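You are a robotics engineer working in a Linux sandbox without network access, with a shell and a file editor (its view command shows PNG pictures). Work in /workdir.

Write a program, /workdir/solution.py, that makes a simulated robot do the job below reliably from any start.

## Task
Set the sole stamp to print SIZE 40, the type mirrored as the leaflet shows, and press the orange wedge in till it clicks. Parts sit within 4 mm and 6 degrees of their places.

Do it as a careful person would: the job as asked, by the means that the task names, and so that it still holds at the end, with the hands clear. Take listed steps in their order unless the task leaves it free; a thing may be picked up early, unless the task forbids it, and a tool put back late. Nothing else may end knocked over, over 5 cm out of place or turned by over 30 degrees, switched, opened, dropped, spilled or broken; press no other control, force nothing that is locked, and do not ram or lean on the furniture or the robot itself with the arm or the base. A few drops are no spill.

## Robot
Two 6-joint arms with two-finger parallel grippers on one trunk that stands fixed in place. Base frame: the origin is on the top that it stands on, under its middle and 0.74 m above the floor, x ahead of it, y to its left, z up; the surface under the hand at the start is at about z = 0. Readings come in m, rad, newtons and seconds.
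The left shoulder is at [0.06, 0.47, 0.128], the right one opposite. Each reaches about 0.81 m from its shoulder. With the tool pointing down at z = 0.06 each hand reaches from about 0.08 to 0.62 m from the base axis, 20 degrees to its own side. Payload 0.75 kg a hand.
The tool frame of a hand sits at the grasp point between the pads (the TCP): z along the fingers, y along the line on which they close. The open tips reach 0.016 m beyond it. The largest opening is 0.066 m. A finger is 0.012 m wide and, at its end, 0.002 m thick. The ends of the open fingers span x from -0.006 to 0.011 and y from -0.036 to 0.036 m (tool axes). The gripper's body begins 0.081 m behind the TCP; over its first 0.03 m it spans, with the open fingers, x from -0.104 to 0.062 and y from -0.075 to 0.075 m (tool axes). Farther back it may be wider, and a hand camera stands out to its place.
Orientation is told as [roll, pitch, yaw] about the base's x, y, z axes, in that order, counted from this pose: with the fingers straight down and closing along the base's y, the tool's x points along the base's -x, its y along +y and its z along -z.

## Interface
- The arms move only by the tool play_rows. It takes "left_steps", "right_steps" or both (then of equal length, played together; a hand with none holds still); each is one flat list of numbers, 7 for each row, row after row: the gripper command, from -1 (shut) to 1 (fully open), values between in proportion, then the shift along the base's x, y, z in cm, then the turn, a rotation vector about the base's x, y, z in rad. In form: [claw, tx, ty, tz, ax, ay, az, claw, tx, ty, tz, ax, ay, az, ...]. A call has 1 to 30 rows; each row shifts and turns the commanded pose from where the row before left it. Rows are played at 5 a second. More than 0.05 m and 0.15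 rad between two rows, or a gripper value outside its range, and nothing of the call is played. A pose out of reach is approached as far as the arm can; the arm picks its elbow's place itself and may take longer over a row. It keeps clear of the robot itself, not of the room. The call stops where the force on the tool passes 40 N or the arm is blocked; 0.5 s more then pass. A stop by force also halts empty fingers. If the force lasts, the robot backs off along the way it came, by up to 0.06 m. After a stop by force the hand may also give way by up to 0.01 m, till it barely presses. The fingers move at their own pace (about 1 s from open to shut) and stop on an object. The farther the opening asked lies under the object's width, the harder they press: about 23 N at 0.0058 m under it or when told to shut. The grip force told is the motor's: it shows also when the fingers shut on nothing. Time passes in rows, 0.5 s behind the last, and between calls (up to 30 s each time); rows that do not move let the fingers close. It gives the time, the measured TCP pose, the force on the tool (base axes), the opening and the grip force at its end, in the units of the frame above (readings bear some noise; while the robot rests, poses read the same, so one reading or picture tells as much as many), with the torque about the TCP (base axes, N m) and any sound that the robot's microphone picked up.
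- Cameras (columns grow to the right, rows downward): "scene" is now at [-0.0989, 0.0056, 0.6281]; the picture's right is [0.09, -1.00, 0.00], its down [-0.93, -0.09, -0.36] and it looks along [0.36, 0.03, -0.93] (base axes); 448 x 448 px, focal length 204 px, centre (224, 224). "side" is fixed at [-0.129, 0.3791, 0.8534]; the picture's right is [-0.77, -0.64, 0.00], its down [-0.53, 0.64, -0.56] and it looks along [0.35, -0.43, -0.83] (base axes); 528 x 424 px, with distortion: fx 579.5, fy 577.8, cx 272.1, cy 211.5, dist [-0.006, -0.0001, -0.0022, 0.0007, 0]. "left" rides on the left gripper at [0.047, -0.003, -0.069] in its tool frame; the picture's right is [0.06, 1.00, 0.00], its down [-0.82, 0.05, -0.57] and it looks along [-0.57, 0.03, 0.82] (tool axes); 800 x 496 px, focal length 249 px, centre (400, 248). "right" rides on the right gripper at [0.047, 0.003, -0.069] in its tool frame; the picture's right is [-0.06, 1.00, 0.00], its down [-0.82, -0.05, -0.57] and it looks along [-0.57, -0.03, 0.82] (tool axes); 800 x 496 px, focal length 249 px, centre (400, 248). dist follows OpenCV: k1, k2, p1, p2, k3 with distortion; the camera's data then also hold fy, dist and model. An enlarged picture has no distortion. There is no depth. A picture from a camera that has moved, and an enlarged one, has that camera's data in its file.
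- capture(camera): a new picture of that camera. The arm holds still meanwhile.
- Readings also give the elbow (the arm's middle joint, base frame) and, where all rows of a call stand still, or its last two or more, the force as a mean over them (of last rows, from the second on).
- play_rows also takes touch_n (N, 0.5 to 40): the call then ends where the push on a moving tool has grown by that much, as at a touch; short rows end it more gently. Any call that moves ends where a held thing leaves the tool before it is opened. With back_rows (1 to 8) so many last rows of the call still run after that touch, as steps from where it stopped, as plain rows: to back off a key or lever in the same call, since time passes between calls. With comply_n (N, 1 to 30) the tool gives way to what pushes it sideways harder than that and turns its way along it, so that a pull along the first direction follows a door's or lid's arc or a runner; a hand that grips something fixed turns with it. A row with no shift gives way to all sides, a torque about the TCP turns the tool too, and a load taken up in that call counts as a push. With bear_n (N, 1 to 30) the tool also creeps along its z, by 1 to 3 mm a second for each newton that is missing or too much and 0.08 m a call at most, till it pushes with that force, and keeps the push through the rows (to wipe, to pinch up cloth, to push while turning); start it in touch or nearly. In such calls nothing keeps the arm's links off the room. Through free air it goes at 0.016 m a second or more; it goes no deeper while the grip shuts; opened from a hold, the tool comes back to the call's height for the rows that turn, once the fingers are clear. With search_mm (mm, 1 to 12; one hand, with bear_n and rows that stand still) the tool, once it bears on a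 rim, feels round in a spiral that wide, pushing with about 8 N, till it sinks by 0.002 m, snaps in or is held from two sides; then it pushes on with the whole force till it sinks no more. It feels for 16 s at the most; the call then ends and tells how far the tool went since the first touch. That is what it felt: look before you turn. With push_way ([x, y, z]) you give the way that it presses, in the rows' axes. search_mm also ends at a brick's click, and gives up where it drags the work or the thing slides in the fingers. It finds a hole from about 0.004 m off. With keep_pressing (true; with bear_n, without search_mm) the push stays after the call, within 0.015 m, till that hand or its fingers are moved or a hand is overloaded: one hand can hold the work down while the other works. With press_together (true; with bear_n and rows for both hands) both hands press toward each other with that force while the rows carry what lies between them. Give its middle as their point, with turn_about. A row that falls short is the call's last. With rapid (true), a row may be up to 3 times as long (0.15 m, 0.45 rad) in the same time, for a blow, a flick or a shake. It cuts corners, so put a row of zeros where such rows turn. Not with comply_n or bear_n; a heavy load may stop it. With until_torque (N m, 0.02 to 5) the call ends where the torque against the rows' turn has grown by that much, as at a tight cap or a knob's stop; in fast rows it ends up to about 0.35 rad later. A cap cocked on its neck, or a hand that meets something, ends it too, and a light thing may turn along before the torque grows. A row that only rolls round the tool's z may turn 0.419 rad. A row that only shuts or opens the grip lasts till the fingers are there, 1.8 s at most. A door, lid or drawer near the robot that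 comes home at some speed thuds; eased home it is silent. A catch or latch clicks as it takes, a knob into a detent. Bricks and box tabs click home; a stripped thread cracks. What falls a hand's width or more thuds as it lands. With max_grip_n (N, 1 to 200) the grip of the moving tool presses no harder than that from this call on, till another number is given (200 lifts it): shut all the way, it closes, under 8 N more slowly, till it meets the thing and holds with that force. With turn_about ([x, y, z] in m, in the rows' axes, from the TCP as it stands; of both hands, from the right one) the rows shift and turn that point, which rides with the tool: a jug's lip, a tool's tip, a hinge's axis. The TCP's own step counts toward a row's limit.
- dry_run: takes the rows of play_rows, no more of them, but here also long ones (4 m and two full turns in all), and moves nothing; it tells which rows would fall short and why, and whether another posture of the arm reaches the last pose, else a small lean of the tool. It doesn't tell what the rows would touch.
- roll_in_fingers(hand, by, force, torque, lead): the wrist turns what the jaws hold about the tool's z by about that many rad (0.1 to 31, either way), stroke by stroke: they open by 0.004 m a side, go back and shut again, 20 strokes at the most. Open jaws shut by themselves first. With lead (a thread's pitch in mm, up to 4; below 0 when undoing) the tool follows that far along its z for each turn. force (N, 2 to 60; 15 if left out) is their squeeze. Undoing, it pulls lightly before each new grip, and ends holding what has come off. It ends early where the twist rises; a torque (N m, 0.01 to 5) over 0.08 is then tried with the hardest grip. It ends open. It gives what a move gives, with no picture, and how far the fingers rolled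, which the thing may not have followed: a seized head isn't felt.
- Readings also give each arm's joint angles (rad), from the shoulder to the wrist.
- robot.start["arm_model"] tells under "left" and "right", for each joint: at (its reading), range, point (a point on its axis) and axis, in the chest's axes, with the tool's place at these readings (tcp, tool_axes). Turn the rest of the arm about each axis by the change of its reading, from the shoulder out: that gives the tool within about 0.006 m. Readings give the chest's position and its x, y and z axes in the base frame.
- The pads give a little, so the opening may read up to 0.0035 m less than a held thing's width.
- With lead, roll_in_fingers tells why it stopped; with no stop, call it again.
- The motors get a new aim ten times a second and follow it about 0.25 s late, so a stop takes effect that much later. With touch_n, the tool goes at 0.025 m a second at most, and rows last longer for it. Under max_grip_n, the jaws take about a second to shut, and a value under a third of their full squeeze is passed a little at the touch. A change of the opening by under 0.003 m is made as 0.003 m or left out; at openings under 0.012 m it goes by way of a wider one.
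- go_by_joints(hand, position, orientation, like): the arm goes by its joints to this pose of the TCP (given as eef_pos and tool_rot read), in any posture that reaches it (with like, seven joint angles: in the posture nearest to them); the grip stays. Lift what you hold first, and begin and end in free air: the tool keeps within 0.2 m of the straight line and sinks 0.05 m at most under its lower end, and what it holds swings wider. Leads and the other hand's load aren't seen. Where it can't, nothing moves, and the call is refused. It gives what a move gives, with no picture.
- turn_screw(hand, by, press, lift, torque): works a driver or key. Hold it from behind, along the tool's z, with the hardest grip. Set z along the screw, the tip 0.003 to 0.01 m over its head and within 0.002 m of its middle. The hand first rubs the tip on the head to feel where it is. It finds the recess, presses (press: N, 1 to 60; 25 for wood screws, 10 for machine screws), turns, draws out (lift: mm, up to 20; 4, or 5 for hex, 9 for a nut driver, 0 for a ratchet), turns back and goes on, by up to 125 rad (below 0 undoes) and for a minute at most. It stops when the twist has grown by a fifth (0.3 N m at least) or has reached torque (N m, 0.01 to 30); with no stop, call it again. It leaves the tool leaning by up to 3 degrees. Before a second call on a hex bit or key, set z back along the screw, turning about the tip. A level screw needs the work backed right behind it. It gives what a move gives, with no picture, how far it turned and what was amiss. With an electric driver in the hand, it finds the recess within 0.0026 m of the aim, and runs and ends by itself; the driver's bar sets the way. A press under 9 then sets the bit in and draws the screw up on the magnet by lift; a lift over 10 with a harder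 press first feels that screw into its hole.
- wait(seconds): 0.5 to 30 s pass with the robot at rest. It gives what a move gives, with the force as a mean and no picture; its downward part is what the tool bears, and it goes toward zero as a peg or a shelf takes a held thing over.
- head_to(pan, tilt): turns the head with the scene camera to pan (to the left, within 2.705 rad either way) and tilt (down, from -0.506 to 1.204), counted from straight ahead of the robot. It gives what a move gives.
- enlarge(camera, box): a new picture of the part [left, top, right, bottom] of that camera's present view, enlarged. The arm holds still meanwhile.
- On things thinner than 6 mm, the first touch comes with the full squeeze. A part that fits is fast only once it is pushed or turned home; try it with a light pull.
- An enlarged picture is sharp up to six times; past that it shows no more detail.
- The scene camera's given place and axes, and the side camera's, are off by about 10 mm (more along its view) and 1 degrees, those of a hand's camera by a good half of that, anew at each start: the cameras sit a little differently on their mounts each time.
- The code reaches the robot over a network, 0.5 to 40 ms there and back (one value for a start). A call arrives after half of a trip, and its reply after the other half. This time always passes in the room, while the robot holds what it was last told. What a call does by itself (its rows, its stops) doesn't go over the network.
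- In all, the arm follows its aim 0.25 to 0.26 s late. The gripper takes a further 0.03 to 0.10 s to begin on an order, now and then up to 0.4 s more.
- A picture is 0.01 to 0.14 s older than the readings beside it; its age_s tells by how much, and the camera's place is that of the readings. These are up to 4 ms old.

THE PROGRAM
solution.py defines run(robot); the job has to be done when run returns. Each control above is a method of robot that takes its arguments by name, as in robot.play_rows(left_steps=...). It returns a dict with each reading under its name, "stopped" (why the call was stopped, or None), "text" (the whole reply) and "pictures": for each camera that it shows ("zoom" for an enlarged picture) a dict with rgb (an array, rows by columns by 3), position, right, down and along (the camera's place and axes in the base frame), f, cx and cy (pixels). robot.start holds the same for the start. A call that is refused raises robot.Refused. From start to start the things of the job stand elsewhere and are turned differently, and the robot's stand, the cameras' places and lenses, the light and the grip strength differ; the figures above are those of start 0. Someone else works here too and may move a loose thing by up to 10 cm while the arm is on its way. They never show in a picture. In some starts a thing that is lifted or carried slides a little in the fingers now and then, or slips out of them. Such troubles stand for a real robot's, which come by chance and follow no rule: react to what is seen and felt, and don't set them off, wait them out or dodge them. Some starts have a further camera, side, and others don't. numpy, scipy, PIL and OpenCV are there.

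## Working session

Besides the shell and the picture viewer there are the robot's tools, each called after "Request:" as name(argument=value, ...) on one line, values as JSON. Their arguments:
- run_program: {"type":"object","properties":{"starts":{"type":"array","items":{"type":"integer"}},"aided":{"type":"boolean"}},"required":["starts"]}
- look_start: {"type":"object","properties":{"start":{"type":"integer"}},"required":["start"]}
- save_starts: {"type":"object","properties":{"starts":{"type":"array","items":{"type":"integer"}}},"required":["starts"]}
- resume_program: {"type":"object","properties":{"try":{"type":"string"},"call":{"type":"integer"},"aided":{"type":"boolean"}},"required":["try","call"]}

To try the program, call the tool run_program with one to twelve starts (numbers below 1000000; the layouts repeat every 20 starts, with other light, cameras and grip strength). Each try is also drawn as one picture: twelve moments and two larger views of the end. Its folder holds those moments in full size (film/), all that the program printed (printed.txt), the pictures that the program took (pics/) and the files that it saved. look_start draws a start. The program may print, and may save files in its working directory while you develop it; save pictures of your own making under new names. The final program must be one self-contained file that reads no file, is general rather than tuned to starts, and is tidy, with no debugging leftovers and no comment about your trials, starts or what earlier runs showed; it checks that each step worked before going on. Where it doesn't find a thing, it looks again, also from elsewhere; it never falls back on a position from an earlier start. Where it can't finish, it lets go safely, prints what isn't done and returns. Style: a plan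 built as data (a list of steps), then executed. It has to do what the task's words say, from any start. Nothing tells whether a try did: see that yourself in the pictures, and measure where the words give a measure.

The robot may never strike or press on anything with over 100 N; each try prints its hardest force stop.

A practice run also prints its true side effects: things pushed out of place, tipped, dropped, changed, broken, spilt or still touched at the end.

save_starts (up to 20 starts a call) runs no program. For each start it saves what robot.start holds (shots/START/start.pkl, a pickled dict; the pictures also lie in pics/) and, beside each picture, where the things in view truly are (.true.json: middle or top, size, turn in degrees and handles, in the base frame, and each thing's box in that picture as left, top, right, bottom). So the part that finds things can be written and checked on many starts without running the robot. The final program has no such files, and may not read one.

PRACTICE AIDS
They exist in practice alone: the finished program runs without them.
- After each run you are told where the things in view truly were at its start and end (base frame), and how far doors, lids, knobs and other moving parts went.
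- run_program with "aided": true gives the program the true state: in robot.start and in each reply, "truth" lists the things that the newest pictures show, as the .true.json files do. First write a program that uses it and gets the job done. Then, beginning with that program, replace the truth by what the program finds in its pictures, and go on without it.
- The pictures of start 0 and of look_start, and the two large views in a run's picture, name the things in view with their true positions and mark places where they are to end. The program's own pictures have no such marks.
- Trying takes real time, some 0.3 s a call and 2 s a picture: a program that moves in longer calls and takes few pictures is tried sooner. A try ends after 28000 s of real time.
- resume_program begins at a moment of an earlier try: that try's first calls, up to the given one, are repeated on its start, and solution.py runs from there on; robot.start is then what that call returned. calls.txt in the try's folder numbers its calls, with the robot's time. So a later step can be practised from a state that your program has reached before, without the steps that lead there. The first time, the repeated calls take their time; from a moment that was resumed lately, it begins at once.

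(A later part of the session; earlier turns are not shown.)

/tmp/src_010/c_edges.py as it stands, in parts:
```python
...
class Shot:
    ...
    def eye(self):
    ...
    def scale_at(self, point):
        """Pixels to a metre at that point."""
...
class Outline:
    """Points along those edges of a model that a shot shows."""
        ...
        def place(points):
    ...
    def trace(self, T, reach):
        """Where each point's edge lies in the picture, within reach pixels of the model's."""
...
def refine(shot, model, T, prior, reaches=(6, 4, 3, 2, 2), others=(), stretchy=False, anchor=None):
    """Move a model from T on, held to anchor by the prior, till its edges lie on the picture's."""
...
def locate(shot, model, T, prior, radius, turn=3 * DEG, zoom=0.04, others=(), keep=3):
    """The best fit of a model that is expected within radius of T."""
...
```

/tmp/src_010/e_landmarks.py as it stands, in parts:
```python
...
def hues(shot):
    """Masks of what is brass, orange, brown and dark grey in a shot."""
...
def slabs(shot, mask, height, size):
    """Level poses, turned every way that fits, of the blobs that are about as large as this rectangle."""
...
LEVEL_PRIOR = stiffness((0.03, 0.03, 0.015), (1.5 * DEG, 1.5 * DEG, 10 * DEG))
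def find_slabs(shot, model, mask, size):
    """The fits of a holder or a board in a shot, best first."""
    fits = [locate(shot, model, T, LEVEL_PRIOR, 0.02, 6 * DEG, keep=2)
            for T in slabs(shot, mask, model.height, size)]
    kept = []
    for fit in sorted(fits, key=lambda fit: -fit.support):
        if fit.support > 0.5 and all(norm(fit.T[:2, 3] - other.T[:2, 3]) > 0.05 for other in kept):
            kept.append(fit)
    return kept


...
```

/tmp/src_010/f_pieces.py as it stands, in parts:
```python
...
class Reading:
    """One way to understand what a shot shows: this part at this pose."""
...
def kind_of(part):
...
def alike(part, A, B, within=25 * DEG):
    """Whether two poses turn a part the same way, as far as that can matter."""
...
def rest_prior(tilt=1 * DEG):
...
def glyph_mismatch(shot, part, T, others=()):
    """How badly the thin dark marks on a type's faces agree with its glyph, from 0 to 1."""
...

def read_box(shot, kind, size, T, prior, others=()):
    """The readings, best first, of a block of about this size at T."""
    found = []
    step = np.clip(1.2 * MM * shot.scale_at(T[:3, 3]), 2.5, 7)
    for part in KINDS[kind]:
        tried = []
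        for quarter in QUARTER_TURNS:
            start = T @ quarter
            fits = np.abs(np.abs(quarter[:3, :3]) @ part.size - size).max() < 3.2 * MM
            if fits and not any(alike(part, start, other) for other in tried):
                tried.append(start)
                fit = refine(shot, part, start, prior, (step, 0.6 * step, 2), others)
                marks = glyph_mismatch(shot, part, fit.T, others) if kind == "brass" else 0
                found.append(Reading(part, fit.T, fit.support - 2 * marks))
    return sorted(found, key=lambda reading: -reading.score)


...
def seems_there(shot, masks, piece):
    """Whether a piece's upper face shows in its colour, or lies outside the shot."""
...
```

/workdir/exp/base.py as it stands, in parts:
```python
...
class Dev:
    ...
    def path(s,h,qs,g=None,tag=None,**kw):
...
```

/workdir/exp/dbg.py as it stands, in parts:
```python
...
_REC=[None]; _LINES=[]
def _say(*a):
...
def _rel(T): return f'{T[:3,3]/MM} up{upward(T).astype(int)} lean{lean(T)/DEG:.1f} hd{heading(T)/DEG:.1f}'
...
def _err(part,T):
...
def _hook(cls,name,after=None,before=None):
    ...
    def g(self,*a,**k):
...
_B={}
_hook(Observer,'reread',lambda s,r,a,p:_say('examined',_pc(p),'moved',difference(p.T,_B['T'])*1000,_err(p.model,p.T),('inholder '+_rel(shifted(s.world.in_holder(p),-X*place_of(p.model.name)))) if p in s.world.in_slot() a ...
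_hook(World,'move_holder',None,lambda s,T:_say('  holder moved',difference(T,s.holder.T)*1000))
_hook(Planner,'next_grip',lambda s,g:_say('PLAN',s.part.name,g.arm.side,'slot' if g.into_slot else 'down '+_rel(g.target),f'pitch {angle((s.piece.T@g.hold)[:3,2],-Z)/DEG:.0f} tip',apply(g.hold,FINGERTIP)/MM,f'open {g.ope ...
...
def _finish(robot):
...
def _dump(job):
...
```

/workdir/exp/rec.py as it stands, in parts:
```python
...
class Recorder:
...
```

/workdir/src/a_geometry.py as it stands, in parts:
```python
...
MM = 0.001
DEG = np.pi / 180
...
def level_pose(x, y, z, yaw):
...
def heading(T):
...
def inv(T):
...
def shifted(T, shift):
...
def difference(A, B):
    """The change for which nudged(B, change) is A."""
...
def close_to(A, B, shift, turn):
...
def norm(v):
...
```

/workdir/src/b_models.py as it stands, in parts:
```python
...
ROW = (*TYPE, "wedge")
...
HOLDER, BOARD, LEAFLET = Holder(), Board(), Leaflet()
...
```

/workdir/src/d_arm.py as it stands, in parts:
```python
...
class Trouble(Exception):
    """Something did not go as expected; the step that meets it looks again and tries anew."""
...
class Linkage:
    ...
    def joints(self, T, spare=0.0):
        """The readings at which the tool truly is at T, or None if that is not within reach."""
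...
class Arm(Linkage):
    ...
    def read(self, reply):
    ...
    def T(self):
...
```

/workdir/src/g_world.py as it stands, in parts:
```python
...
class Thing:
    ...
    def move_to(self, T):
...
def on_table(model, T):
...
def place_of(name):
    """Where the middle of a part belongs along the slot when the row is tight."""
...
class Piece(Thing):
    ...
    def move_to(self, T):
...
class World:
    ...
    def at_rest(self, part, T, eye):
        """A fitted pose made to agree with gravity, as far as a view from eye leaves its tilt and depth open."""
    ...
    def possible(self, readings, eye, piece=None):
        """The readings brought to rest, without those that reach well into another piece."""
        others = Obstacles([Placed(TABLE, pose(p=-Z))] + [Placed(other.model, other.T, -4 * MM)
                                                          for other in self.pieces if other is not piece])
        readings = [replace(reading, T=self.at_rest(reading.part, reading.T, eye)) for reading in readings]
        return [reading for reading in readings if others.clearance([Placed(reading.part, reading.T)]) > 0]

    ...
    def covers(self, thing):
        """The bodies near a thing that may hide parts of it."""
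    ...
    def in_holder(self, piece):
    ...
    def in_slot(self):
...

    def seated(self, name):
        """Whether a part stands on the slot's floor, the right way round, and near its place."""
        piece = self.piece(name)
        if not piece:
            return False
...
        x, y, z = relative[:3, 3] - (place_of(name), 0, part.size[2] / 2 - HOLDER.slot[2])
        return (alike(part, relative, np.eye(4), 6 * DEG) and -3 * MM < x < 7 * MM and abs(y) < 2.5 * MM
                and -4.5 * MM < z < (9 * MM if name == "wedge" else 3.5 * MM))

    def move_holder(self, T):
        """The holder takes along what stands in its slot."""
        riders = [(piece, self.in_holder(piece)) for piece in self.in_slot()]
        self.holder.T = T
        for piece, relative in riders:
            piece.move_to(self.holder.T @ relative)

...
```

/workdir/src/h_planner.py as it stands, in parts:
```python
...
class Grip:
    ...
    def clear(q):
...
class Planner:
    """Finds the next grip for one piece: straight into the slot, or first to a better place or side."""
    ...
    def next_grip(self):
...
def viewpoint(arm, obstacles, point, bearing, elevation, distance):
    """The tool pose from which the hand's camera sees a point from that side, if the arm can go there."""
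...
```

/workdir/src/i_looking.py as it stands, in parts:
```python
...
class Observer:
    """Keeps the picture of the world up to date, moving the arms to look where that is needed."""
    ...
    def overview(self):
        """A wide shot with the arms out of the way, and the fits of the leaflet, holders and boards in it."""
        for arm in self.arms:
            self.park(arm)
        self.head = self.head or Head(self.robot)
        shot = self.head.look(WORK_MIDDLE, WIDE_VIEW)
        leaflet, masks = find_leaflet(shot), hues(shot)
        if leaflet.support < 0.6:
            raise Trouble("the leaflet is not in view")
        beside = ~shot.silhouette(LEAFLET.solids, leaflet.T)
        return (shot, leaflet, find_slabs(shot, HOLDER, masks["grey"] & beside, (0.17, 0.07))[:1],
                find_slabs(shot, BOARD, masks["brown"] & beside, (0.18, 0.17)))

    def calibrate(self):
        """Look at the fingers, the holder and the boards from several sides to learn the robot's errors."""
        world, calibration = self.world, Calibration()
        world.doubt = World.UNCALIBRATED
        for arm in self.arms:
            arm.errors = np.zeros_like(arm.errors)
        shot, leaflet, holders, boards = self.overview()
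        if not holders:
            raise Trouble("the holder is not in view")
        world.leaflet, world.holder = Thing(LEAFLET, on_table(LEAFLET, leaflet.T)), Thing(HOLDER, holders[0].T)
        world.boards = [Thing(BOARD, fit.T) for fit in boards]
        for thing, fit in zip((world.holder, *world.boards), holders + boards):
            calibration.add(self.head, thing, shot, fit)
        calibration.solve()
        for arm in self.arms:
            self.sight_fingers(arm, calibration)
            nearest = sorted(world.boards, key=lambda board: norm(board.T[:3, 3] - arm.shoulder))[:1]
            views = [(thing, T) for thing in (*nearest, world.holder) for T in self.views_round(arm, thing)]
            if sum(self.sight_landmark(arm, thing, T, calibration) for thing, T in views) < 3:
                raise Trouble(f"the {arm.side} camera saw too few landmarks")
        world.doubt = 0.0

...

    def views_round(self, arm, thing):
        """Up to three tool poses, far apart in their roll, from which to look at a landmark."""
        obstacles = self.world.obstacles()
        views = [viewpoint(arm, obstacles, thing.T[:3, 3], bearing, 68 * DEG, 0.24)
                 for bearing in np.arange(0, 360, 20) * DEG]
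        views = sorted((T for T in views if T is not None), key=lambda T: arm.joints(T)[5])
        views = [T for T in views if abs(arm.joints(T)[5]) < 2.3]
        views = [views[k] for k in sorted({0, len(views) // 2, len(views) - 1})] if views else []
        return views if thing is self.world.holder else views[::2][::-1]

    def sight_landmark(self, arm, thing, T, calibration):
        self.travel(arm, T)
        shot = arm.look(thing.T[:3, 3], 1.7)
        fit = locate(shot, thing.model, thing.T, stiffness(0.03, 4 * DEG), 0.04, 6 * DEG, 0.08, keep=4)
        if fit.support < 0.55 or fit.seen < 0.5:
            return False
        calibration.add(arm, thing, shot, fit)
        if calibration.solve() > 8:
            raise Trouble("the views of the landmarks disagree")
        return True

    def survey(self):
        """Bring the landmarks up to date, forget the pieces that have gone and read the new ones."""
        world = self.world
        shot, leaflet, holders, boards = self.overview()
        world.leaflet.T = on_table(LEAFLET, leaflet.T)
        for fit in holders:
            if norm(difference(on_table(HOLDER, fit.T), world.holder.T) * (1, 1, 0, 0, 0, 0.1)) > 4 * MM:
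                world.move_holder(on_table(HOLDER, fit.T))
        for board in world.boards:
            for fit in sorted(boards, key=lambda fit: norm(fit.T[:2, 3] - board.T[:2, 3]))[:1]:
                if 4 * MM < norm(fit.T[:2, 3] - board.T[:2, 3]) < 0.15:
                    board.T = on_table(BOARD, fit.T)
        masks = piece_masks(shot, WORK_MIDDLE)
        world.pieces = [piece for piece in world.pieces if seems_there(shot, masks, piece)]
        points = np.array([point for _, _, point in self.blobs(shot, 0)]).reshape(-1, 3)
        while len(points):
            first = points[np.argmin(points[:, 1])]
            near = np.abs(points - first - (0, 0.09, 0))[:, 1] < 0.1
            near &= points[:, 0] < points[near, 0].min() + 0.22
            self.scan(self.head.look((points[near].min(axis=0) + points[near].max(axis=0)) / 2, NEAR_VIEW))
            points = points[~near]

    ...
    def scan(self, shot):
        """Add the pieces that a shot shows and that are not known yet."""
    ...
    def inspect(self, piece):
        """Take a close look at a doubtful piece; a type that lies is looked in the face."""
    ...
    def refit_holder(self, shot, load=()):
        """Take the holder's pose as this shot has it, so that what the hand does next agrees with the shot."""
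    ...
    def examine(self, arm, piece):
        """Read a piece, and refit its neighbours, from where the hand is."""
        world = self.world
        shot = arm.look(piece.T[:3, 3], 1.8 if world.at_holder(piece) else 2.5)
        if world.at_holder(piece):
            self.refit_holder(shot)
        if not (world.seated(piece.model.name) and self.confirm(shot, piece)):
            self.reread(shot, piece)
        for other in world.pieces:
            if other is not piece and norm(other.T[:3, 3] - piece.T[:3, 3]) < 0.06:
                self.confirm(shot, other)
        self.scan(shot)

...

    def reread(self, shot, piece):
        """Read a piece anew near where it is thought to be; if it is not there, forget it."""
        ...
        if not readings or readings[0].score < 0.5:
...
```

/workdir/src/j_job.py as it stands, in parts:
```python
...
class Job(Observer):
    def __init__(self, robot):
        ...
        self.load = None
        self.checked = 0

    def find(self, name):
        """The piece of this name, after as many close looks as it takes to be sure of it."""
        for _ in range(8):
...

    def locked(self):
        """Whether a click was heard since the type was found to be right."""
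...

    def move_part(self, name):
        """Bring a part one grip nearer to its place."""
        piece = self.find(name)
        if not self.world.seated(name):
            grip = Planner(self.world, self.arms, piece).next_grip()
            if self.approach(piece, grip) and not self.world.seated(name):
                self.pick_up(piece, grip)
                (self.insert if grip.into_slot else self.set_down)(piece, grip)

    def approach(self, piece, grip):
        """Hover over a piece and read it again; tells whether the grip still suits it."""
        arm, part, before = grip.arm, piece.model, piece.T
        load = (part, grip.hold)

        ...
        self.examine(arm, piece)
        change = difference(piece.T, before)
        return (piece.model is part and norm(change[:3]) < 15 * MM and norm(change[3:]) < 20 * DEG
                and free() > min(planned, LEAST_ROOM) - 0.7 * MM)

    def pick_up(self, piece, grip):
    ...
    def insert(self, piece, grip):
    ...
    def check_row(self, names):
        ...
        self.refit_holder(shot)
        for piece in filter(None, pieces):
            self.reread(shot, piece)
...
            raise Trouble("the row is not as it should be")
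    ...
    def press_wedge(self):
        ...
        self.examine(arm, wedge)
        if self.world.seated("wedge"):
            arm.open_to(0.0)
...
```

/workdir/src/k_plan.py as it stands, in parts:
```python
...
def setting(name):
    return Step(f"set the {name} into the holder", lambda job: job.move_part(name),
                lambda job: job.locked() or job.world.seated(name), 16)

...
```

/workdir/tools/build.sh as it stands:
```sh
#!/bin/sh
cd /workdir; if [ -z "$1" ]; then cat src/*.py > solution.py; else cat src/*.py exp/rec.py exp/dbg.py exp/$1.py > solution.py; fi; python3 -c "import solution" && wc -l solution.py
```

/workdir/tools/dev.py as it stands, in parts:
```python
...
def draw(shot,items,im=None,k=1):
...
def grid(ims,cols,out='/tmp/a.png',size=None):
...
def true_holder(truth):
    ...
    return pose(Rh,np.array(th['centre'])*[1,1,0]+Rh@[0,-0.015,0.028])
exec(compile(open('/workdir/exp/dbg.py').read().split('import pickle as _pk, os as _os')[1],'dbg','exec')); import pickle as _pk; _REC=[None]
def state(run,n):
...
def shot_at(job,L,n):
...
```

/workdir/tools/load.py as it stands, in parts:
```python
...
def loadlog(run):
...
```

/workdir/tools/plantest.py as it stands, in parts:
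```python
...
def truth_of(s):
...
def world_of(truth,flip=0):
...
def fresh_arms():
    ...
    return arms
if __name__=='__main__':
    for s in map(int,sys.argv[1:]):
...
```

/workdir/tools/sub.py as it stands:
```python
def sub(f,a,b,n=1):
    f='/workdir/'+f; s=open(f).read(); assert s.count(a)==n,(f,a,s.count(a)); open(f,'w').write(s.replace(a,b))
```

```bash
cd /workdir && cat > /tmp/t18.py <<'E'
exec(open('/workdir/tools/dev.py').read())
import re
rng=np.random.default_rng(0)
for run in ('runs/010_start4','runs/010_start0','runs/010_start1','runs/010_start3'):
    L=loadlog(run); tr=open(run+'/trace.txt').read()
    ns=sorted({int(m[1]) for m in re.finditer(r'\[(\d+)\] examined.*inholder',tr)})
    ss=sorted(int(f[-7:-4]) for f in glob.glob(run+'/state_*.pkl'))
    for n in ns[:12]:
        nxt=[s for s in ss if s>=n]
        if not nxt: continue
        job=state(run,nxt[0]); 
        shot,arm=shot_at(job,L,n); w=job.world
        try: job.refit_holder(shot)
        except Trouble: print('no holder'); continue
        out=[]
        P=[p for p in w.in_slot() if p.model.name in ROW]
        for p in P: p.T=w.holder.T@level_pose(place_of(p.model.name)+rng.uniform(-.5,1.5)*MM,0,p.model.size[2]/2-0.012,0)
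        for p in P:
            o=w.covers(p); step=2.5*MM*shot.scale_at(p.T[:3,3]); f=refine(shot,p.model,p.T,rest_prior(),(step,step,0.6*step,3,2),o); br=len(p.model.strokes)
            if f.seen<0.25: continue
            m=glyph_mismatch(shot,p.model,f.T,o) if br else 0
            R=inv(w.holder.T)@w.at_rest(p.model,f.T,shot.eye); d=(R[:3,3]-(place_of(p.model.name),0,p.model.size[2]/2-0.012))/MM
            out.append(f'{p.model.name}:{f.support-2*m:.2f}/{f.seen:.1f}'+'(%.1f %.1f %.1f'%tuple(d)+' %.0f)'%(heading(R)/DEG))
        print(run[-1],n,' '.join(out))
E
python3 /tmp/t18.py
```

```text
4 59 0:0.87/1.0(1.1 -0.3 0.2 -0)
4 76 0:0.85/0.6(0.4 -0.5 0.3 0) 4:0.72/1.0(0.6 0.4 0.2 0)
4 93 0:0.83/0.7(0.6 -0.5 0.4 0) 4:0.75/0.8(1.0 0.2 0.3 0) spacer:0.76/1.0(0.7 -0.0 0.2 -0)
4 130 E:0.83/0.8(1.1 0.3 0.0 0) 0:0.83/0.9(0.5 -0.4 0.1 -0) 4:0.81/0.7(0.4 0.1 0.1 -0)
4 164 E:0.81/0.7(0.5 0.3 -0.0 0) Z:0.80/0.7(0.8 0.3 0.0 -0) 0:0.97/0.3(0.2 -0.4 -0.0 0) 4:0.77/0.8(0.1 0.1 -0.0 -0) spacer:0.78/0.7(0.3 -0.1 -0.0 0)
4 183 E:0.63/0.9(0.4 0.3 0.0 0) Z:0.73/0.7(0.4 0.4 -0.0 0) I:0.77/0.6(0.6 0.4 -0.0 0) 4:0.95/0.5(0.1 0.3 0.1 -0) spacer:0.98/0.3(-0.3 -0.0 0.0 0)
4 200 E:0.68/0.9(0.3 0.3 0.0 0) S:0.85/0.7(0.7 0.3 -0.0 -0) Z:0.77/0.7(0.3 0.3 -0.0 0) I:0.68/0.5(0.4 0.3 -0.0 0) spacer:0.99/0.3(1.5 -0.1 0.0 0)
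4 205 E:0.61/0.9(0.0 0.8 -0.0 0) S:0.65/0.8(0.4 0.4 -0.0 0) Z:0.60/0.7(0.1 0.6 -0.0 0) 0:0.87/0.6(-0.0 -0.2 0.0 0) 4:0.76/0.6(0.1 0.3 0.0 1) spacer:0.70/0.5(-0.6 0.2 0.0 -1)
4 212 E:0.69/0.7(0.0 0.6 -0.1 0) S:0.64/0.8(0.2 0.6 0.3 0) Z:0.47/0.9(0.2 0.7 0.0 -0) 0:0.72/0.7(-0.2 -0.5 -0.4 0) 4:0.77/0.6(0.1 0.1 -0.3 0) spacer:0.93/0.3(-0.4 0.1 -0.2 -1)
4 220 E:0.64/0.9(-0.1 0.8 -0.0 0) S:0.66/0.8(0.2 0.5 0.0 0) Z:0.60/0.7(0.1 0.7 0.0 0) 0:0.73/0.7(-0.1 -0.2 -0.1 0) 4:0.73/0.6(-0.1 0.3 -0.1 0) spacer:0.80/0.4(-0.8 0.2 -0.0 -0)
4 228 E:0.74/0.7(-0.0 0.8 -0.0 0) S:0.66/0.8(0.3 0.5 0.0 0) Z:0.58/0.7(0.1 0.7 -0.0 0) 0:0.71/0.8(-0.1 -0.2 -0.0 0) 4:0.79/0.6(0.2 0.3 -0.0 0) spacer:0.99/0.3(-0.3 0.3 -0.0 0)
4 236 E:0.73/0.7(0.0 0.8 -0.0 0) S:0.63/0.8(0.3 0.5 0.0 0) Z:0.57/0.7(0.1 0.8 -0.0 0) 0:0.75/0.7(-0.0 -0.2 -0.0 0) 4:0.72/0.6(0.2 0.4 -0.0 0) spacer:0.71/0.6(-1.3 0.3 -0.0 -0)
0 77 0:0.80/0.9(0.5 0.3 0.1 -0)
0 94 Z:-0.16/0.8(-9.8 -0.7 10.2 1) I:-0.48/0.7(1.6 0.7 -0.1 -5) S:-0.42/0.6(0.3 -0.4 -0.1 7) E:-0.32/0.8(-0.5 0.6 0.0 -1) 0:0.90/0.7(0.7 0.2 0.2 -0) 4:0.81/0.7(0.7 -0.5 0.1 0)
0 117 0:0.89/0.9(-0.0 0.3 0.0 -0) 4:0.81/0.7(0.2 -0.6 0.0 -1) spacer:0.97/0.4(0.8 0.3 0.0 0)
0 141 E:0.83/0.8(0.5 -0.3 0.0 -0) 0:0.64/1.0(0.4 0.2 0.1 -0) 4:0.82/0.9(0.3 -0.3 0.1 -0)
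0 157 Z:0.86/0.7(0.4 0.1 -0.0 -0) E:0.07/0.6(2.1 -0.2 0.0 -0) 0:0.91/0.3(0.1 0.3 0.1 -0) 4:0.82/0.9(-0.0 -0.1 0.0 -0) spacer:0.94/0.5(1.0 0.3 0.0 0)
0 189 Z:0.80/0.7(0.5 0.2 -0.0 1) I:0.84/0.6(0.8 0.3 -0.0 -0) E:0.68/0.9(0.2 -0.2 0.0 0) 4:0.91/0.5(0.0 -0.1 0.1 -0) spacer:1.00/0.6(-0.0 0.4 0.0 0)
0 206 Z:0.81/0.6(0.4 0.2 -0.0 1) I:0.71/0.5(0.4 0.2 -0.0 1) S:0.88/0.7(0.7 -0.2 -0.1 0) E:0.65/0.9(0.3 -0.2 0.0 0) spacer:0.96/0.3(1.3 0.3 0.0 -0)
0 210 Z:0.67/0.7(0.4 -0.1 -0.0 1) I:0.76/0.4(0.4 -0.1 -0.0 1) S:0.78/0.6(0.5 -0.4 -0.0 1) E:0.72/0.6(0.0 -0.6 -0.0 0) 4:0.78/0.6(0.4 -0.8 0.0 0) spacer:0.46/0.4(-0.7 0.1 0.0 0)
0 217 Z:0.77/0.5(0.8 0.0 -0.0 0) I:0.62/0.3(0.9 0.0 -0.1 2) S:0.80/0.6(1.2 -0.3 -0.2 0) E:0.65/0.7(0.5 -0.5 0.0 -0) 0:0.76/0.9(0.4 0.1 0.2 -0) 4:0.81/0.8(0.4 -0.6 0.1 -0)
1 65 0:0.85/1.0(0.6 -0.3 0.3 0)
1 83 4:0.79/0.7(0.8 -0.4 0.1 -0) 0:0.78/1.0(0.6 -0.3 0.2 0)
1 103 4:0.74/0.7(0.5 -0.4 0.2 -0) 0:0.57/1.0(0.5 -0.4 0.2 -0) spacer:0.98/0.4(0.6 -0.1 0.1 -0)
1 121 E:0.85/0.8(1.0 0.4 0.0 0) 4:0.78/0.8(0.3 -0.3 0.1 -0) 0:0.63/0.8(0.4 0.3 0.1 0) spacer:0.97/0.4(0.3 -0.1 0.0 0)
1 174 E:0.73/0.8(0.0 0.4 -0.0 0) Z:0.82/0.8(0.5 0.3 0.0 -0) 4:0.76/0.8(-0.1 -0.3 -0.1 -0)
1 212 E:0.18/0.7(1.8 0.4 -0.0 -0) I:0.85/0.6(0.6 0.2 0.0 -0) Z:0.86/0.6(0.2 0.3 0.0 0) spacer:0.99/0.7(0.5 -0.1 -0.0 -0)
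1 235 S:0.87/0.7(0.6 0.0 0.1 -1) E:0.80/0.9(0.2 0.4 -0.0 0) I:-0.14/0.6(1.9 0.2 0.0 0) Z:0.72/0.8(0.2 0.4 0.0 0)
1 239 S:0.73/0.6(0.4 0.2 0.2 -0) E:0.73/0.7(0.2 0.5 -0.1 0) I:0.46/0.7(0.1 0.4 0.1 0) Z:0.55/0.8(0.2 0.7 0.0 0) 4:0.74/0.6(0.2 -0.6 -0.2 0) 0:0.77/0.6(-0.1 -0.4 -0.3 0)
1 283 S:0.81/0.4(0.1 0.2 0.1 -2) E:0.82/0.7(-0.6 0.4 -0.0 -0) I:0.74/0.5(-0.1 0.3 0.0 0) Z:0.79/0.6(-0.3 0.4 0.0 -0) wedge:0.86/1.0(2.8 0.6 0.1 -0)
1 285 S:0.80/0.4(0.2 0.4 0.0 -2) E:0.76/0.7(-0.6 0.5 -0.0 -0) I:0.68/0.3(-0.0 0.4 -0.0 -1) Z:0.81/0.6(-0.2 0.5 -0.0 -0) wedge:0.84/1.0(3.0 0.0 0.0 0) spacer:0.90/0.3(-0.3 -0.1 -0.0 -0)
1 296 S:0.76/0.5(0.7 0.7 0.1 -1) E:0.80/0.7(0.4 0.9 -0.0 0) I:0.51/0.7(0.6 0.9 0.0 -0) Z:0.55/0.9(0.6 1.1 -0.0 -0) 4:0.80/0.6(0.4 -0.3 -0.1 0) 0:0.68/0.8(0.1 -0.0 -0.1 -0) wedge:0.34/0.7(1.8 0.4 0.1 0)
3 121 0:0.90/1.0(0.5 0.2 0.2 -0)
```

```bash
cd /workdir && cat > /tmp/p3.py <<'E'
import sys; sys.path.insert(0,'tools')
from sub import sub
s=open('src/i_looking.py').read()
a=s.index('        if not (world.seated(piece.model.name) and self.confirm'); b=s.index('    def reread(')
s=s[:a]+'''        if piece not in world.in_slot() or not world.seated(piece.model.name) or self.belies(shot, piece):
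            self.reread(shot, piece)
        for other in world.pieces:
            if other is not piece and norm(other.T[:3, 3] - piece.T[:3, 3]) < 0.06:
                self.belies(shot, other)
        self.scan(shot)

    def belies(self, shot, piece):
        """Refit a piece close to where it is thought to be; tells whether the shot speaks against that."""
        part, others = piece.model, self.world.covers(piece)
        outline = Outline(shot, part, piece.T, others)
        if len(outline.points) < 0.3 * outline.expected:
            return False
        step = 2.5 * MM * shot.scale_at(piece.T[:3, 3])
        fit = refine(shot, part, piece.T, rest_prior(), (step, step, 0.6 * step, 3, 2), others)
        best = judged(shot, part, fit, others)
        if best.score < 0.55:
            fit = locate(shot, part, piece.T, rest_prior(), 4 * MM, 0, 0, others, keep=2)
            best = max(best, judged(shot, part, fit, others), key=lambda reading: reading.score)
        if best.score < (0.55 if kind_of(part) == "grey" else 0.38):
            return True
        piece.move_to(self.world.at_rest(part, best.T, shot.eye))
        return False

'''+s[b:]
s=s.replace('if piece not in world.in_slot() or not world.seated(piece.model.name) or self.belies(shot, piece):','if not world.seated(piece) or self.belies(shot, piece):')
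open('src/i_looking.py','w').write(s)
sub('src/f_pieces.py','''                fit = refine(shot, part, start, prior, (step, 0.6 * step, 2), others)
                marks = glyph_mismatch(shot, part, fit.T, others) if kind == "brass" else 0
                found.append(Reading(part, fit.T, fit.support - 2 * marks))
''','''                found.append(judged(shot, part, refine(shot, part, start, prior, (step, 0.6 * step, 2), others), others))
''')
sub('src/f_pieces.py','''def read_box(''','''def judged(shot, part, fit, others):
    """A fit as a reading, scored by its edges and by its glyph."""
    marks = glyph_mismatch(shot, part, fit.T, others) if len(part.strokes) else 0
    return Reading(part, fit.T, fit.support - 2 * marks)


def read_box(''')
s=open('src/g_world.py').read()
a=s.index('    def seated('); b=s.index('    def move_holder(')
s=s[:a]+'''    def seated(self, piece):
        """Whether a piece stands on the slot's floor, the right way round and near its place in the row."""
        if piece is None or piece.model.name not in ROW:
            return False
        relative, part = self.in_holder(piece), piece.model
        x, y, z = relative[:3, 3] - (place_of(part.name), 0, part.size[2] / 2 - HOLDER.slot[2])
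        return (alike(part, relative, np.eye(4), 6 * DEG) and -3.5 * MM < x < 7 * MM and abs(y) < 3 * MM
                and -4.5 * MM < z < (9 * MM if part.name == "wedge" else 3.5 * MM))

'''+s[b:]
s=s.replace('other.model, other.T, -4 * MM','other.model, other.T, -3 * MM')
open('src/g_world.py','w').write(s)
sub('src/k_plan.py','job.world.seated(name)','job.is_set(name)')
s=open('src/j_job.py').read()
a=s.index('    def move_part('); b=s.index('    def approach(')
s=s[:a]+'''    def move_part(self, name):
        """Bring a part one grip nearer to its place."""
        piece = self.find(name)
        if not self.is_set(name):
            failed = self.failed_grips.setdefault(name, [])
            grip = Planner(self.world, self.arms, piece, failed).next_grip()
            failed.append(piece.T @ grip.hold)
            if self.approach(piece, grip) and not self.is_set(name):
                self.pick_up(piece, grip)
                (self.insert if grip.into_slot else self.set_down)(piece, grip)
                failed.clear()

'''+s[b:]
s=s.replace('''    def locked(self):''','''    def is_set(self, name):
        return self.world.seated(self.world.piece(name))

    def locked(self):''').replace('''        self.checked = 0

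    def find''','''        self.checked = 0
        self.failed_grips = {}

    def find''')
s=s.replace('''        return (piece.model is part and norm(change[:3]) < 15 * MM and norm(change[3:]) < 20 * DEG
''','''        return (piece.model is part and close_to(piece.T, before, 15 * MM, 20 * DEG)
''').replace('''        change = difference(piece.T, before)
''','')
s=s.replace('''        for piece in filter(None, pieces):
            self.reread(shot, piece)
        if not all(map(self.world.seated, names)):''','''        for piece in [piece for piece in pieces if piece and self.belies(shot, piece)]:
            self.inspect(piece)
        if not all(map(self.is_set, names)):''').replace('self.world.seated("wedge")','self.world.seated(wedge)')
open('src/j_job.py','w').write(s)
E
python3 /tmp/p3.py; cat > /tmp/t19.py <<'E'
exec(open('/workdir/tools/dev.py').read())
import re
for run in ('runs/010_start4','runs/010_start0','runs/010_start3','runs/010_start5'):
    L=loadlog(run); k=0
    for e in L[60:]:
        if e['name']=='enlarge' and e['kw']['camera']=='scene' and e['kw']['box'][2]-e['kw']['box'][0]>200 and k<3:
            k+=1; job=state(run,e['n']); w=job.world; shot,_=shot_at(job,L,e['n'])
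            H=true_holder(L[0]['r']['truth'])
            fits=find_slabs(shot,HOLDER,hues(shot)['grey'],(0.17,0.07))
            o=w.covers(w.holder)
            f=refine(shot,HOLDER,w.holder.T,LEVEL_PRIOR,(5,4,3,2,2),o)
            def e_(T): return (difference(on_table(HOLDER,T),H)*1000)[[0,1,5]].round(1)
            print(run[-1],e['n'],'known',e_(w.holder.T),'refined %.2f'%f.support,e_(f.T),'search',[('%.2f'%g.support,e_(g.T)) for g in fits[:2]],len(w.in_slot()))
E
python3 /tmp/t19.py
```

```text
4 208 known [ 0.8 -0.7 -8.4] refined 0.84 [ 2.1 -0.9 -1.3] search [('0.50', array([ -6.7,  -3.8, -75.9]))] 7
4 215 known [ 0.6 -0.7 -8.5] refined 0.84 [ 2.4 -0.8 -2.5] search [] 7
4 216 known [ 0.6 -0.7 -8.5] refined 0.84 [ 2.3 -0.8 -2.5] search [] 7
0 212 known [-0.7  3.  11.1] refined 0.90 [-1.7  3.6 10. ] search [('0.88', array([-1.7,  3.6,  9.2]))] 7
0 220 known [-0.8  3.4 12.9] refined 0.90 [-1.8  3.6 10.4] search [('0.89', array([-1.9,  3.6,  9.3]))] 6
0 313 known [-0.8  3.4 12.9] refined 0.90 [-1.8  3.6 10.4] search [('0.89', array([-1.9,  3.6,  9.3]))] 6
3 129 known [ 3.5 -3.   6.6] refined 0.80 [ 5.3 -1.8  6.9] search [('0.78', array([ 5.4, -1.7,  6.4])), ('0.52', array([  257.2,    60.3, -1733.1]))] 1
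3 138 known [ 3.5 -3.   6.6] refined 0.80 [ 5.3 -1.8  7. ] search [('0.78', array([ 5.3, -1.8,  6.5])), ('0.53', array([  256.3,    60.2, -1732. ]))] 1
3 146 known [ 3.5 -3.   6.6] refined 0.80 [ 5.3 -1.8  6.4] search [('0.78', array([ 5.4, -1.7,  6. ]))] 1
5 109 known [2.  1.3 6. ] refined 0.87 [4.  2.6 4.7] search [('0.82', array([4. , 2.6, 4.5]))] 2
```

```bash
cd /workdir && cat > /tmp/t20.py <<'E'
exec(open('/workdir/tools/dev.py').read())
run='runs/010_start4'; L=loadlog(run); job=state(run,215); w=job.world; shot,_=shot_at(job,L,215)
H=true_holder(L[0]['r']['truth']); m=hues(shot)['grey']
S=list(slabs(shot,m,0.028,(0.17,0.07)))
for T in S:
    print(difference(T,H)*1000)
    for keep in (2,4):
        f=locate(shot,HOLDER,T,LEVEL_PRIOR,0.02,6*DEG,keep=keep); print('  ',keep,f.support,difference(f.T,H)*1000)
im=draw(shot,[(HOLDER,T) for T in S],k=2); im2=cv2.resize(np.dstack([m*255]*3).astype('u1'),None,fx=2,fy=2)
grid([im,im2],2)
E
python3 /tmp/t20.py
```

```text
[-245.3  -374.9     0.      0.      0.    707.35]
   2 0.14650265384558875 [-234.85 -394.55   10.9    -3.79   -1.08  791.1 ]
   4 0.16868640505936283 [-253.33 -401.99  -11.34    4.94   11.29  536.41]
[ -245.3   -374.9      0.       0.       0.   -2434.24]
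   2 0.28082300615741485 [ -242.01  -400.76   -12.24    -8.49     7.14 -2313.74]
   4 0.28082300615741485 [ -242.01  -400.76   -12.24    -8.49     7.14 -2313.74]
[ -246.3    360.59     0.       0.       0.   -1789.51]
   2 0.19115850198514595 [ -232.84   387.52     4.88    -0.37     1.23 -1799.48]
   4 0.19115850198514595 [ -232.84   387.52     4.88    -0.37     1.23 -1799.48]
[-246.3   360.59    0.      0.      0.   1352.09]
   2 0.23613552116270237 [-222.08  387.06    4.83   -0.12   -1.5  1300.15]
   4 0.2898724275544915 [-236.33  381.54    4.79   -0.33    2.74 1351.64]
[ -24.08   -7.63    0.      0.      0.   -213.32]
   2 0.4934768209911132 [ -6.26  -3.84   4.1   16.45  13.86 -72.92]
   4 0.4934768209911132 [ -6.26  -3.84   4.1   16.45  13.86 -72.92]
[ -24.08   -7.63    0.      0.      0.   2928.28]
   2 0.3950746136723875 [  -5.6    -4.41    1.89   13.98  -15.17 3040.13]
   4 0.3950746136723875 [  -5.6    -4.41    1.89   13.98  -15.17 3040.13]
```

View /tmp/a.png

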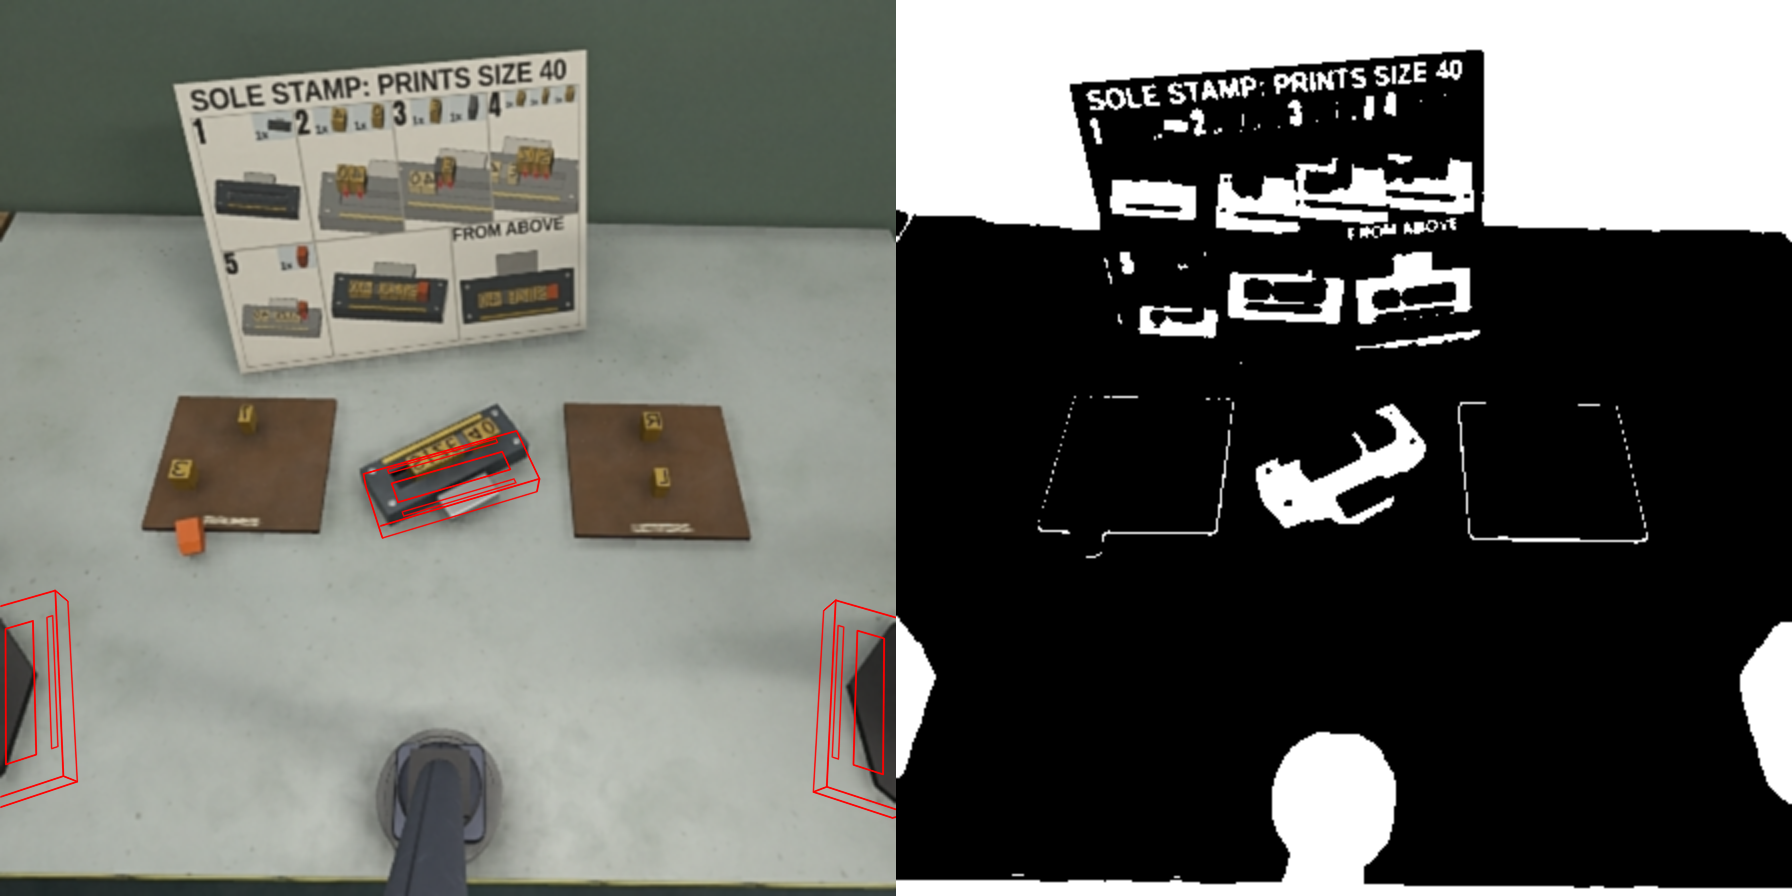

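```bash
cd /workdir && cat > /tmp/p4.py <<'E'
import sys; sys.path.insert(0,'tools')
from sub import sub
sub('src/e_landmarks.py','locate(shot, model, T, LEVEL_PRIOR, 0.02, 6 * DEG, keep=2)','locate(shot, model, T, LEVEL_PRIOR, 0.025, 8 * DEG)')
sub('src/i_looking.py','''        return (shot, leaflet, find_slabs(shot, HOLDER, masks["grey"] & beside, (0.17, 0.07))[:1],
                find_slabs(shot, BOARD, masks["brown"] & beside, (0.18, 0.17)))
''','''        holders = find_slabs(shot, HOLDER, (masks["grey"] | masks["brass"]) & beside, (0.17, 0.07))
        return shot, leaflet, holders[:1], find_slabs(shot, BOARD, masks["brown"] & beside, (0.18, 0.17))
''')
sub('src/i_looking.py','''        for fit in holders:
            if norm(difference(on_table(HOLDER, fit.T), world.holder.T) * (1, 1, 0, 0, 0, 0.1)) > 4 * MM:
                world.move_holder(on_table(HOLDER, fit.T))
''','''        kept = refine(shot, HOLDER, world.holder.T, LEVEL_PRIOR, (5, 4, 3, 2, 2), world.covers(world.holder))
        holder = max([kept, *holders], key=lambda fit: fit.support + 0.1 * (fit is kept))
        if holder.support > 0.5 and not close_to(on_table(HOLDER, holder.T), world.holder.T, 5 * MM, 2 * DEG):
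            world.move_holder(on_table(HOLDER, holder.T))
''')
sub('src/i_looking.py','''        world.pieces = [piece for piece in world.pieces if seems_there(shot, masks, piece)]
''','''        world.pieces = [piece for piece in world.pieces if world.seated(piece) or seems_there(shot, masks, piece)]
''')
s=open('src/i_looking.py').read()
a=s.index('            nearest = sorted(world.boards'); b=s.index('        world.doubt = 0.0')
s=s[:a]+'''            views = self.views_round(arm, world.holder, 3)
            for board in sorted(world.boards, key=lambda board: norm(board.T[:3, 3] - arm.shoulder))[:1]:
                views = self.views_round(arm, board, 2 if len(views) == 3 else 3)[::-1] + views
            if sum(self.sight_landmark(arm, thing, T, calibration) for thing, T in views) < 3:
                raise Trouble(f"the {arm.side} camera saw too few landmarks")
'''+s[b:]
a=s.index('    def views_round('); b=s.index('    def sight_landmark(')
s=s[:a]+'''    def views_round(self, arm, thing, count):
        """Up to so many tool poses, far apart in their roll, from which to look at a landmark."""
        obstacles = self.world.obstacles()
        for elevation in (68 * DEG, 52 * DEG):
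            views = [viewpoint(arm, obstacles, thing.T[:3, 3], bearing, elevation, 0.24)
                     for bearing in np.arange(0, 360, 20) * DEG]
            views = [T for T in views if T is not None and abs(arm.joints(T)[5]) < 2.3]
            if len(views) >= count:
                break
        views.sort(key=lambda T: arm.joints(T)[5])
        picks = np.linspace(0, len(views) - 1, min(count, len(views))).round().astype(int)
        return [(thing, views[k]) for k in picks]

'''+s[b:]
open('src/i_looking.py','w').write(s)
E
python3 /tmp/p4.py; sed -i "s/hues(shot)\['grey'\]/hues(shot)['grey']|hues(shot)['brass']/" /tmp/t19.py; python3 /tmp/t19.py; cat > /tmp/t21.py <<'E'
exec(open('/workdir/tools/plantest.py').read().split("if __name__")[0])
for s in range(20):
    w=world_of(truth_of(s)); w.doubt=0.03; w.pieces=[]; arms=fresh_arms(); ob=Observer.__new__(Observer); ob.world=w; ob.arms=arms
    out=[]
    for a in arms:
        v=ob.views_round(a,w.holder,3); b=min(w.boards,key=lambda b:norm(b.T[:3,3]-a.shoulder)); vb=ob.views_round(a,b,2 if len(v)==3 else 3)
        out.append(([round(a.joints(T)[5],1) for _,T in vb],[round(a.joints(T)[5],1) for _,T in v]))
    print(s,str(out).replace('np.float64',''))
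E
python3 /tmp/t21.py
```

```text
4 208 known [ 0.8 -0.7 -8.4] refined 0.84 [ 2.1 -0.9 -1.3] search [('0.77', array([ 2. , -0.9, -0.4]))] 7
4 215 known [ 0.6 -0.7 -8.5] refined 0.84 [ 2.4 -0.8 -2.5] search [('0.77', array([ 2. , -1. , -0.1]))] 7
4 216 known [ 0.6 -0.7 -8.5] refined 0.84 [ 2.3 -0.8 -2.5] search [('0.77', array([ 2. , -0.9,  0.1]))] 7
0 212 known [-0.7  3.  11.1] refined 0.90 [-1.7  3.6 10. ] search [('0.89', array([-1.8,  3.6,  9.4]))] 7
0 220 known [-0.8  3.4 12.9] refined 0.90 [-1.8  3.6 10.4] search [('0.89', array([-1.8,  3.6,  9.4])), ('0.50', array([  187.3,    20.3, -1712.7]))] 6
0 313 known [-0.8  3.4 12.9] refined 0.90 [-1.8  3.6 10.4] search [('0.90', array([-1.8,  3.6,  9.6]))] 6
3 129 known [ 3.5 -3.   6.6] refined 0.80 [ 5.3 -1.8  6.9] search [('0.78', array([ 5.4, -1.8,  6.6])), ('0.52', array([  257.1,    60.3, -1733. ]))] 1
3 138 known [ 3.5 -3.   6.6] refined 0.80 [ 5.3 -1.8  7. ] search [('0.78', array([ 5.3, -1.8,  6.7])), ('0.50', array([  260.6,    63.5, -1745.9]))] 1
3 146 known [ 3.5 -3.   6.6] refined 0.80 [ 5.3 -1.8  6.4] search [('0.78', array([ 5.4, -1.7,  6.3])), ('0.50', array([  256.6,    60.9, -1736.2]))] 1
5 109 known [2.  1.3 6. ] refined 0.87 [4.  2.6 4.7] search [('0.82', array([4. , 2.6, 4.7]))] 2
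0 [([(-2.1), (2.3)], [(-2.3), (-0.1), (2.1)]), ([(-2.3), (2.1)], [(-1.3), (0.2), (1.6)])]
1 [([(-2.1), (2.3)], [(-2.3), (-0.1), (2.0)]), ([(-2.3), (2.1)], [(-2.0), (0.1), (2.2)])]
2 [([(-2.1), (2.3)], [(-2.1), (0.1), (2.3)]), ([(-2.3), (2.1)], [(-2.3), (-0.1), (2.1)])]
3 [([(-2.1), (2.0)], [(-2.0), (0.2), (2.0)]), ([(-2.2), (2.2)], [(-0.9), (-0.1), (0.7)])]
4 [([(-2.2), (2.1)], [(-1.8), (-0.4), (1.1)]), ([(-2.1), (2.2)], [(-1.1), (0.0), (1.1)])]
5 [([(-2.1), (2.3)], [(-2.3), (-0.1), (2.0)]), ([(-2.3), (2.1)], [(-2.0), (0.2), (2.3)])]
6 [([(-2.2), (2.1)], [(-2.2), (-0.0), (2.1)]), ([(-2.1), (2.2)], [(-1.8), (0.4), (2.2)])]
7 [([(-2.1), (2.3)], [(-2.1), (0.1), (2.3)]), ([(-2.1), (2.0)], [(-0.8), (0.1), (1.0)])]
8 [([(-2.1), (2.3)], [(-2.0), (0.1), (2.2)]), ([(-2.1), (2.0)], [(-0.4), (-0.0), (0.4)])]
9 [([(-2.0), (2.1)], [(-0.8), (0.0), (0.8)]), ([(-2.3), (2.1)], [(-2.2), (-0.1), (2.1)])]
10 [([(-2.1), (2.3)], [(-2.3), (-0.1), (2.0)]), ([(-2.3), (2.1)], [(-2.0), (0.1), (2.0)])]
11 [([(-2.2), (2.2)], [(-1.7), (-0.2), (1.3)]), ([(-2.1), (2.0)], [(-2.0), (0.2), (2.0)])]
12 [([(-2.3), (2.2)], [(-2.1), (0.0), (2.2)]), ([(-2.2), (2.3)], [(-2.2), (-0.0), (2.1)])]
13 [([(-2.2), (2.2)], [(-2.2), (0.0), (2.2)]), ([(-2.3), (2.1)], [(-0.7), (0.1), (0.9)])]
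14 [([(-2.2), (2.1)], [(-1.1), (0.1), (1.2)]), ([(-2.1), (2.2)], [(-0.8), (-0.0), (1.1)])]
15 [([(-2.2), (2.2)], [(-2.2), (0.0), (2.2)]), ([(-2.3), (2.1)], [(-0.7), (0.1), (0.9)])]
16 [([(-2.2), (2.3)], [(-2.1), (0.1), (2.3)]), ([(-2.1), (2.0)], [(-1.2), (-0.0), (1.1)])]
17 [([(-2.2), (2.1)], [(-1.1), (-0.3), (0.9)]), ([(-2.1), (2.2)], [(-1.2), (-0.1), (1.1)])]
18 [([(-2.1), (2.3)], [(-2.1), (0.1), (2.2)]), ([(-2.1), (2.0)], [(-0.4), (0.1), (0.5)])]
19 [([(-2.2), (2.2)], [(-2.1), (0.0), (2.2)]), ([(-2.3), (2.1)], [(-0.7), (0.1), (0.9)])]
```

```bash
cd /workdir && cat > exp/e6.py <<'E'
_run=run; _att=attempt; _NT=[0]
def attempt(job,action):
    _dump(job); ok=_att(job,action); _NT[0]+=not ok
    if _NT[0]>=5: raise RuntimeError('too many troubles')
    return ok
def run(robot):
    robot=_REC[0]=Recorder(robot); t0=_time.process_time()
    try: _run(robot)
    except Exception: print(_tb.format_exc()[-700:])
    finally: _finish(robot); print('cpu',round(_time.process_time()-t0))
E
python3 - <<'E'
import sys; sys.path.insert(0,'/workdir/tools')
from sub import sub
sub('/workdir/exp/dbg.py',"_hook(World,'move_holder'","""_hook(Observer,'belies',lambda s,r,a,p:_say('  BELIED' if r else '  kept',p.model.name,'moved',difference(p.T,_B['T'])*1000,_err(p.model,p.T),('inholder '+_rel(shifted(s.world.in_holder(p),-X*place_of(p.model.name)))) if p in s.world.in_slot() and p.model.name in ROW else ''),lambda s,a,p:_B.update(T=p.T))
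_hook(World,'move_holder'""")
E
tools/build.sh e6
```

```text
2248 solution.py
Traceback (most recent call last):
  File "<stdin>", line 3, in <module>
  File "/workdir/tools/sub.py", line 2, in sub
    f='/workdir/'+f; s=open(f).read(); assert s.count(a)==n,(f,a,s.count(a)); open(f,'w').write(s.replace(a,b))
                       ~~~~^^^
FileNotFoundError: [Errno 2] No such file or directory: '/workdir//workdir/exp/dbg.py'
```

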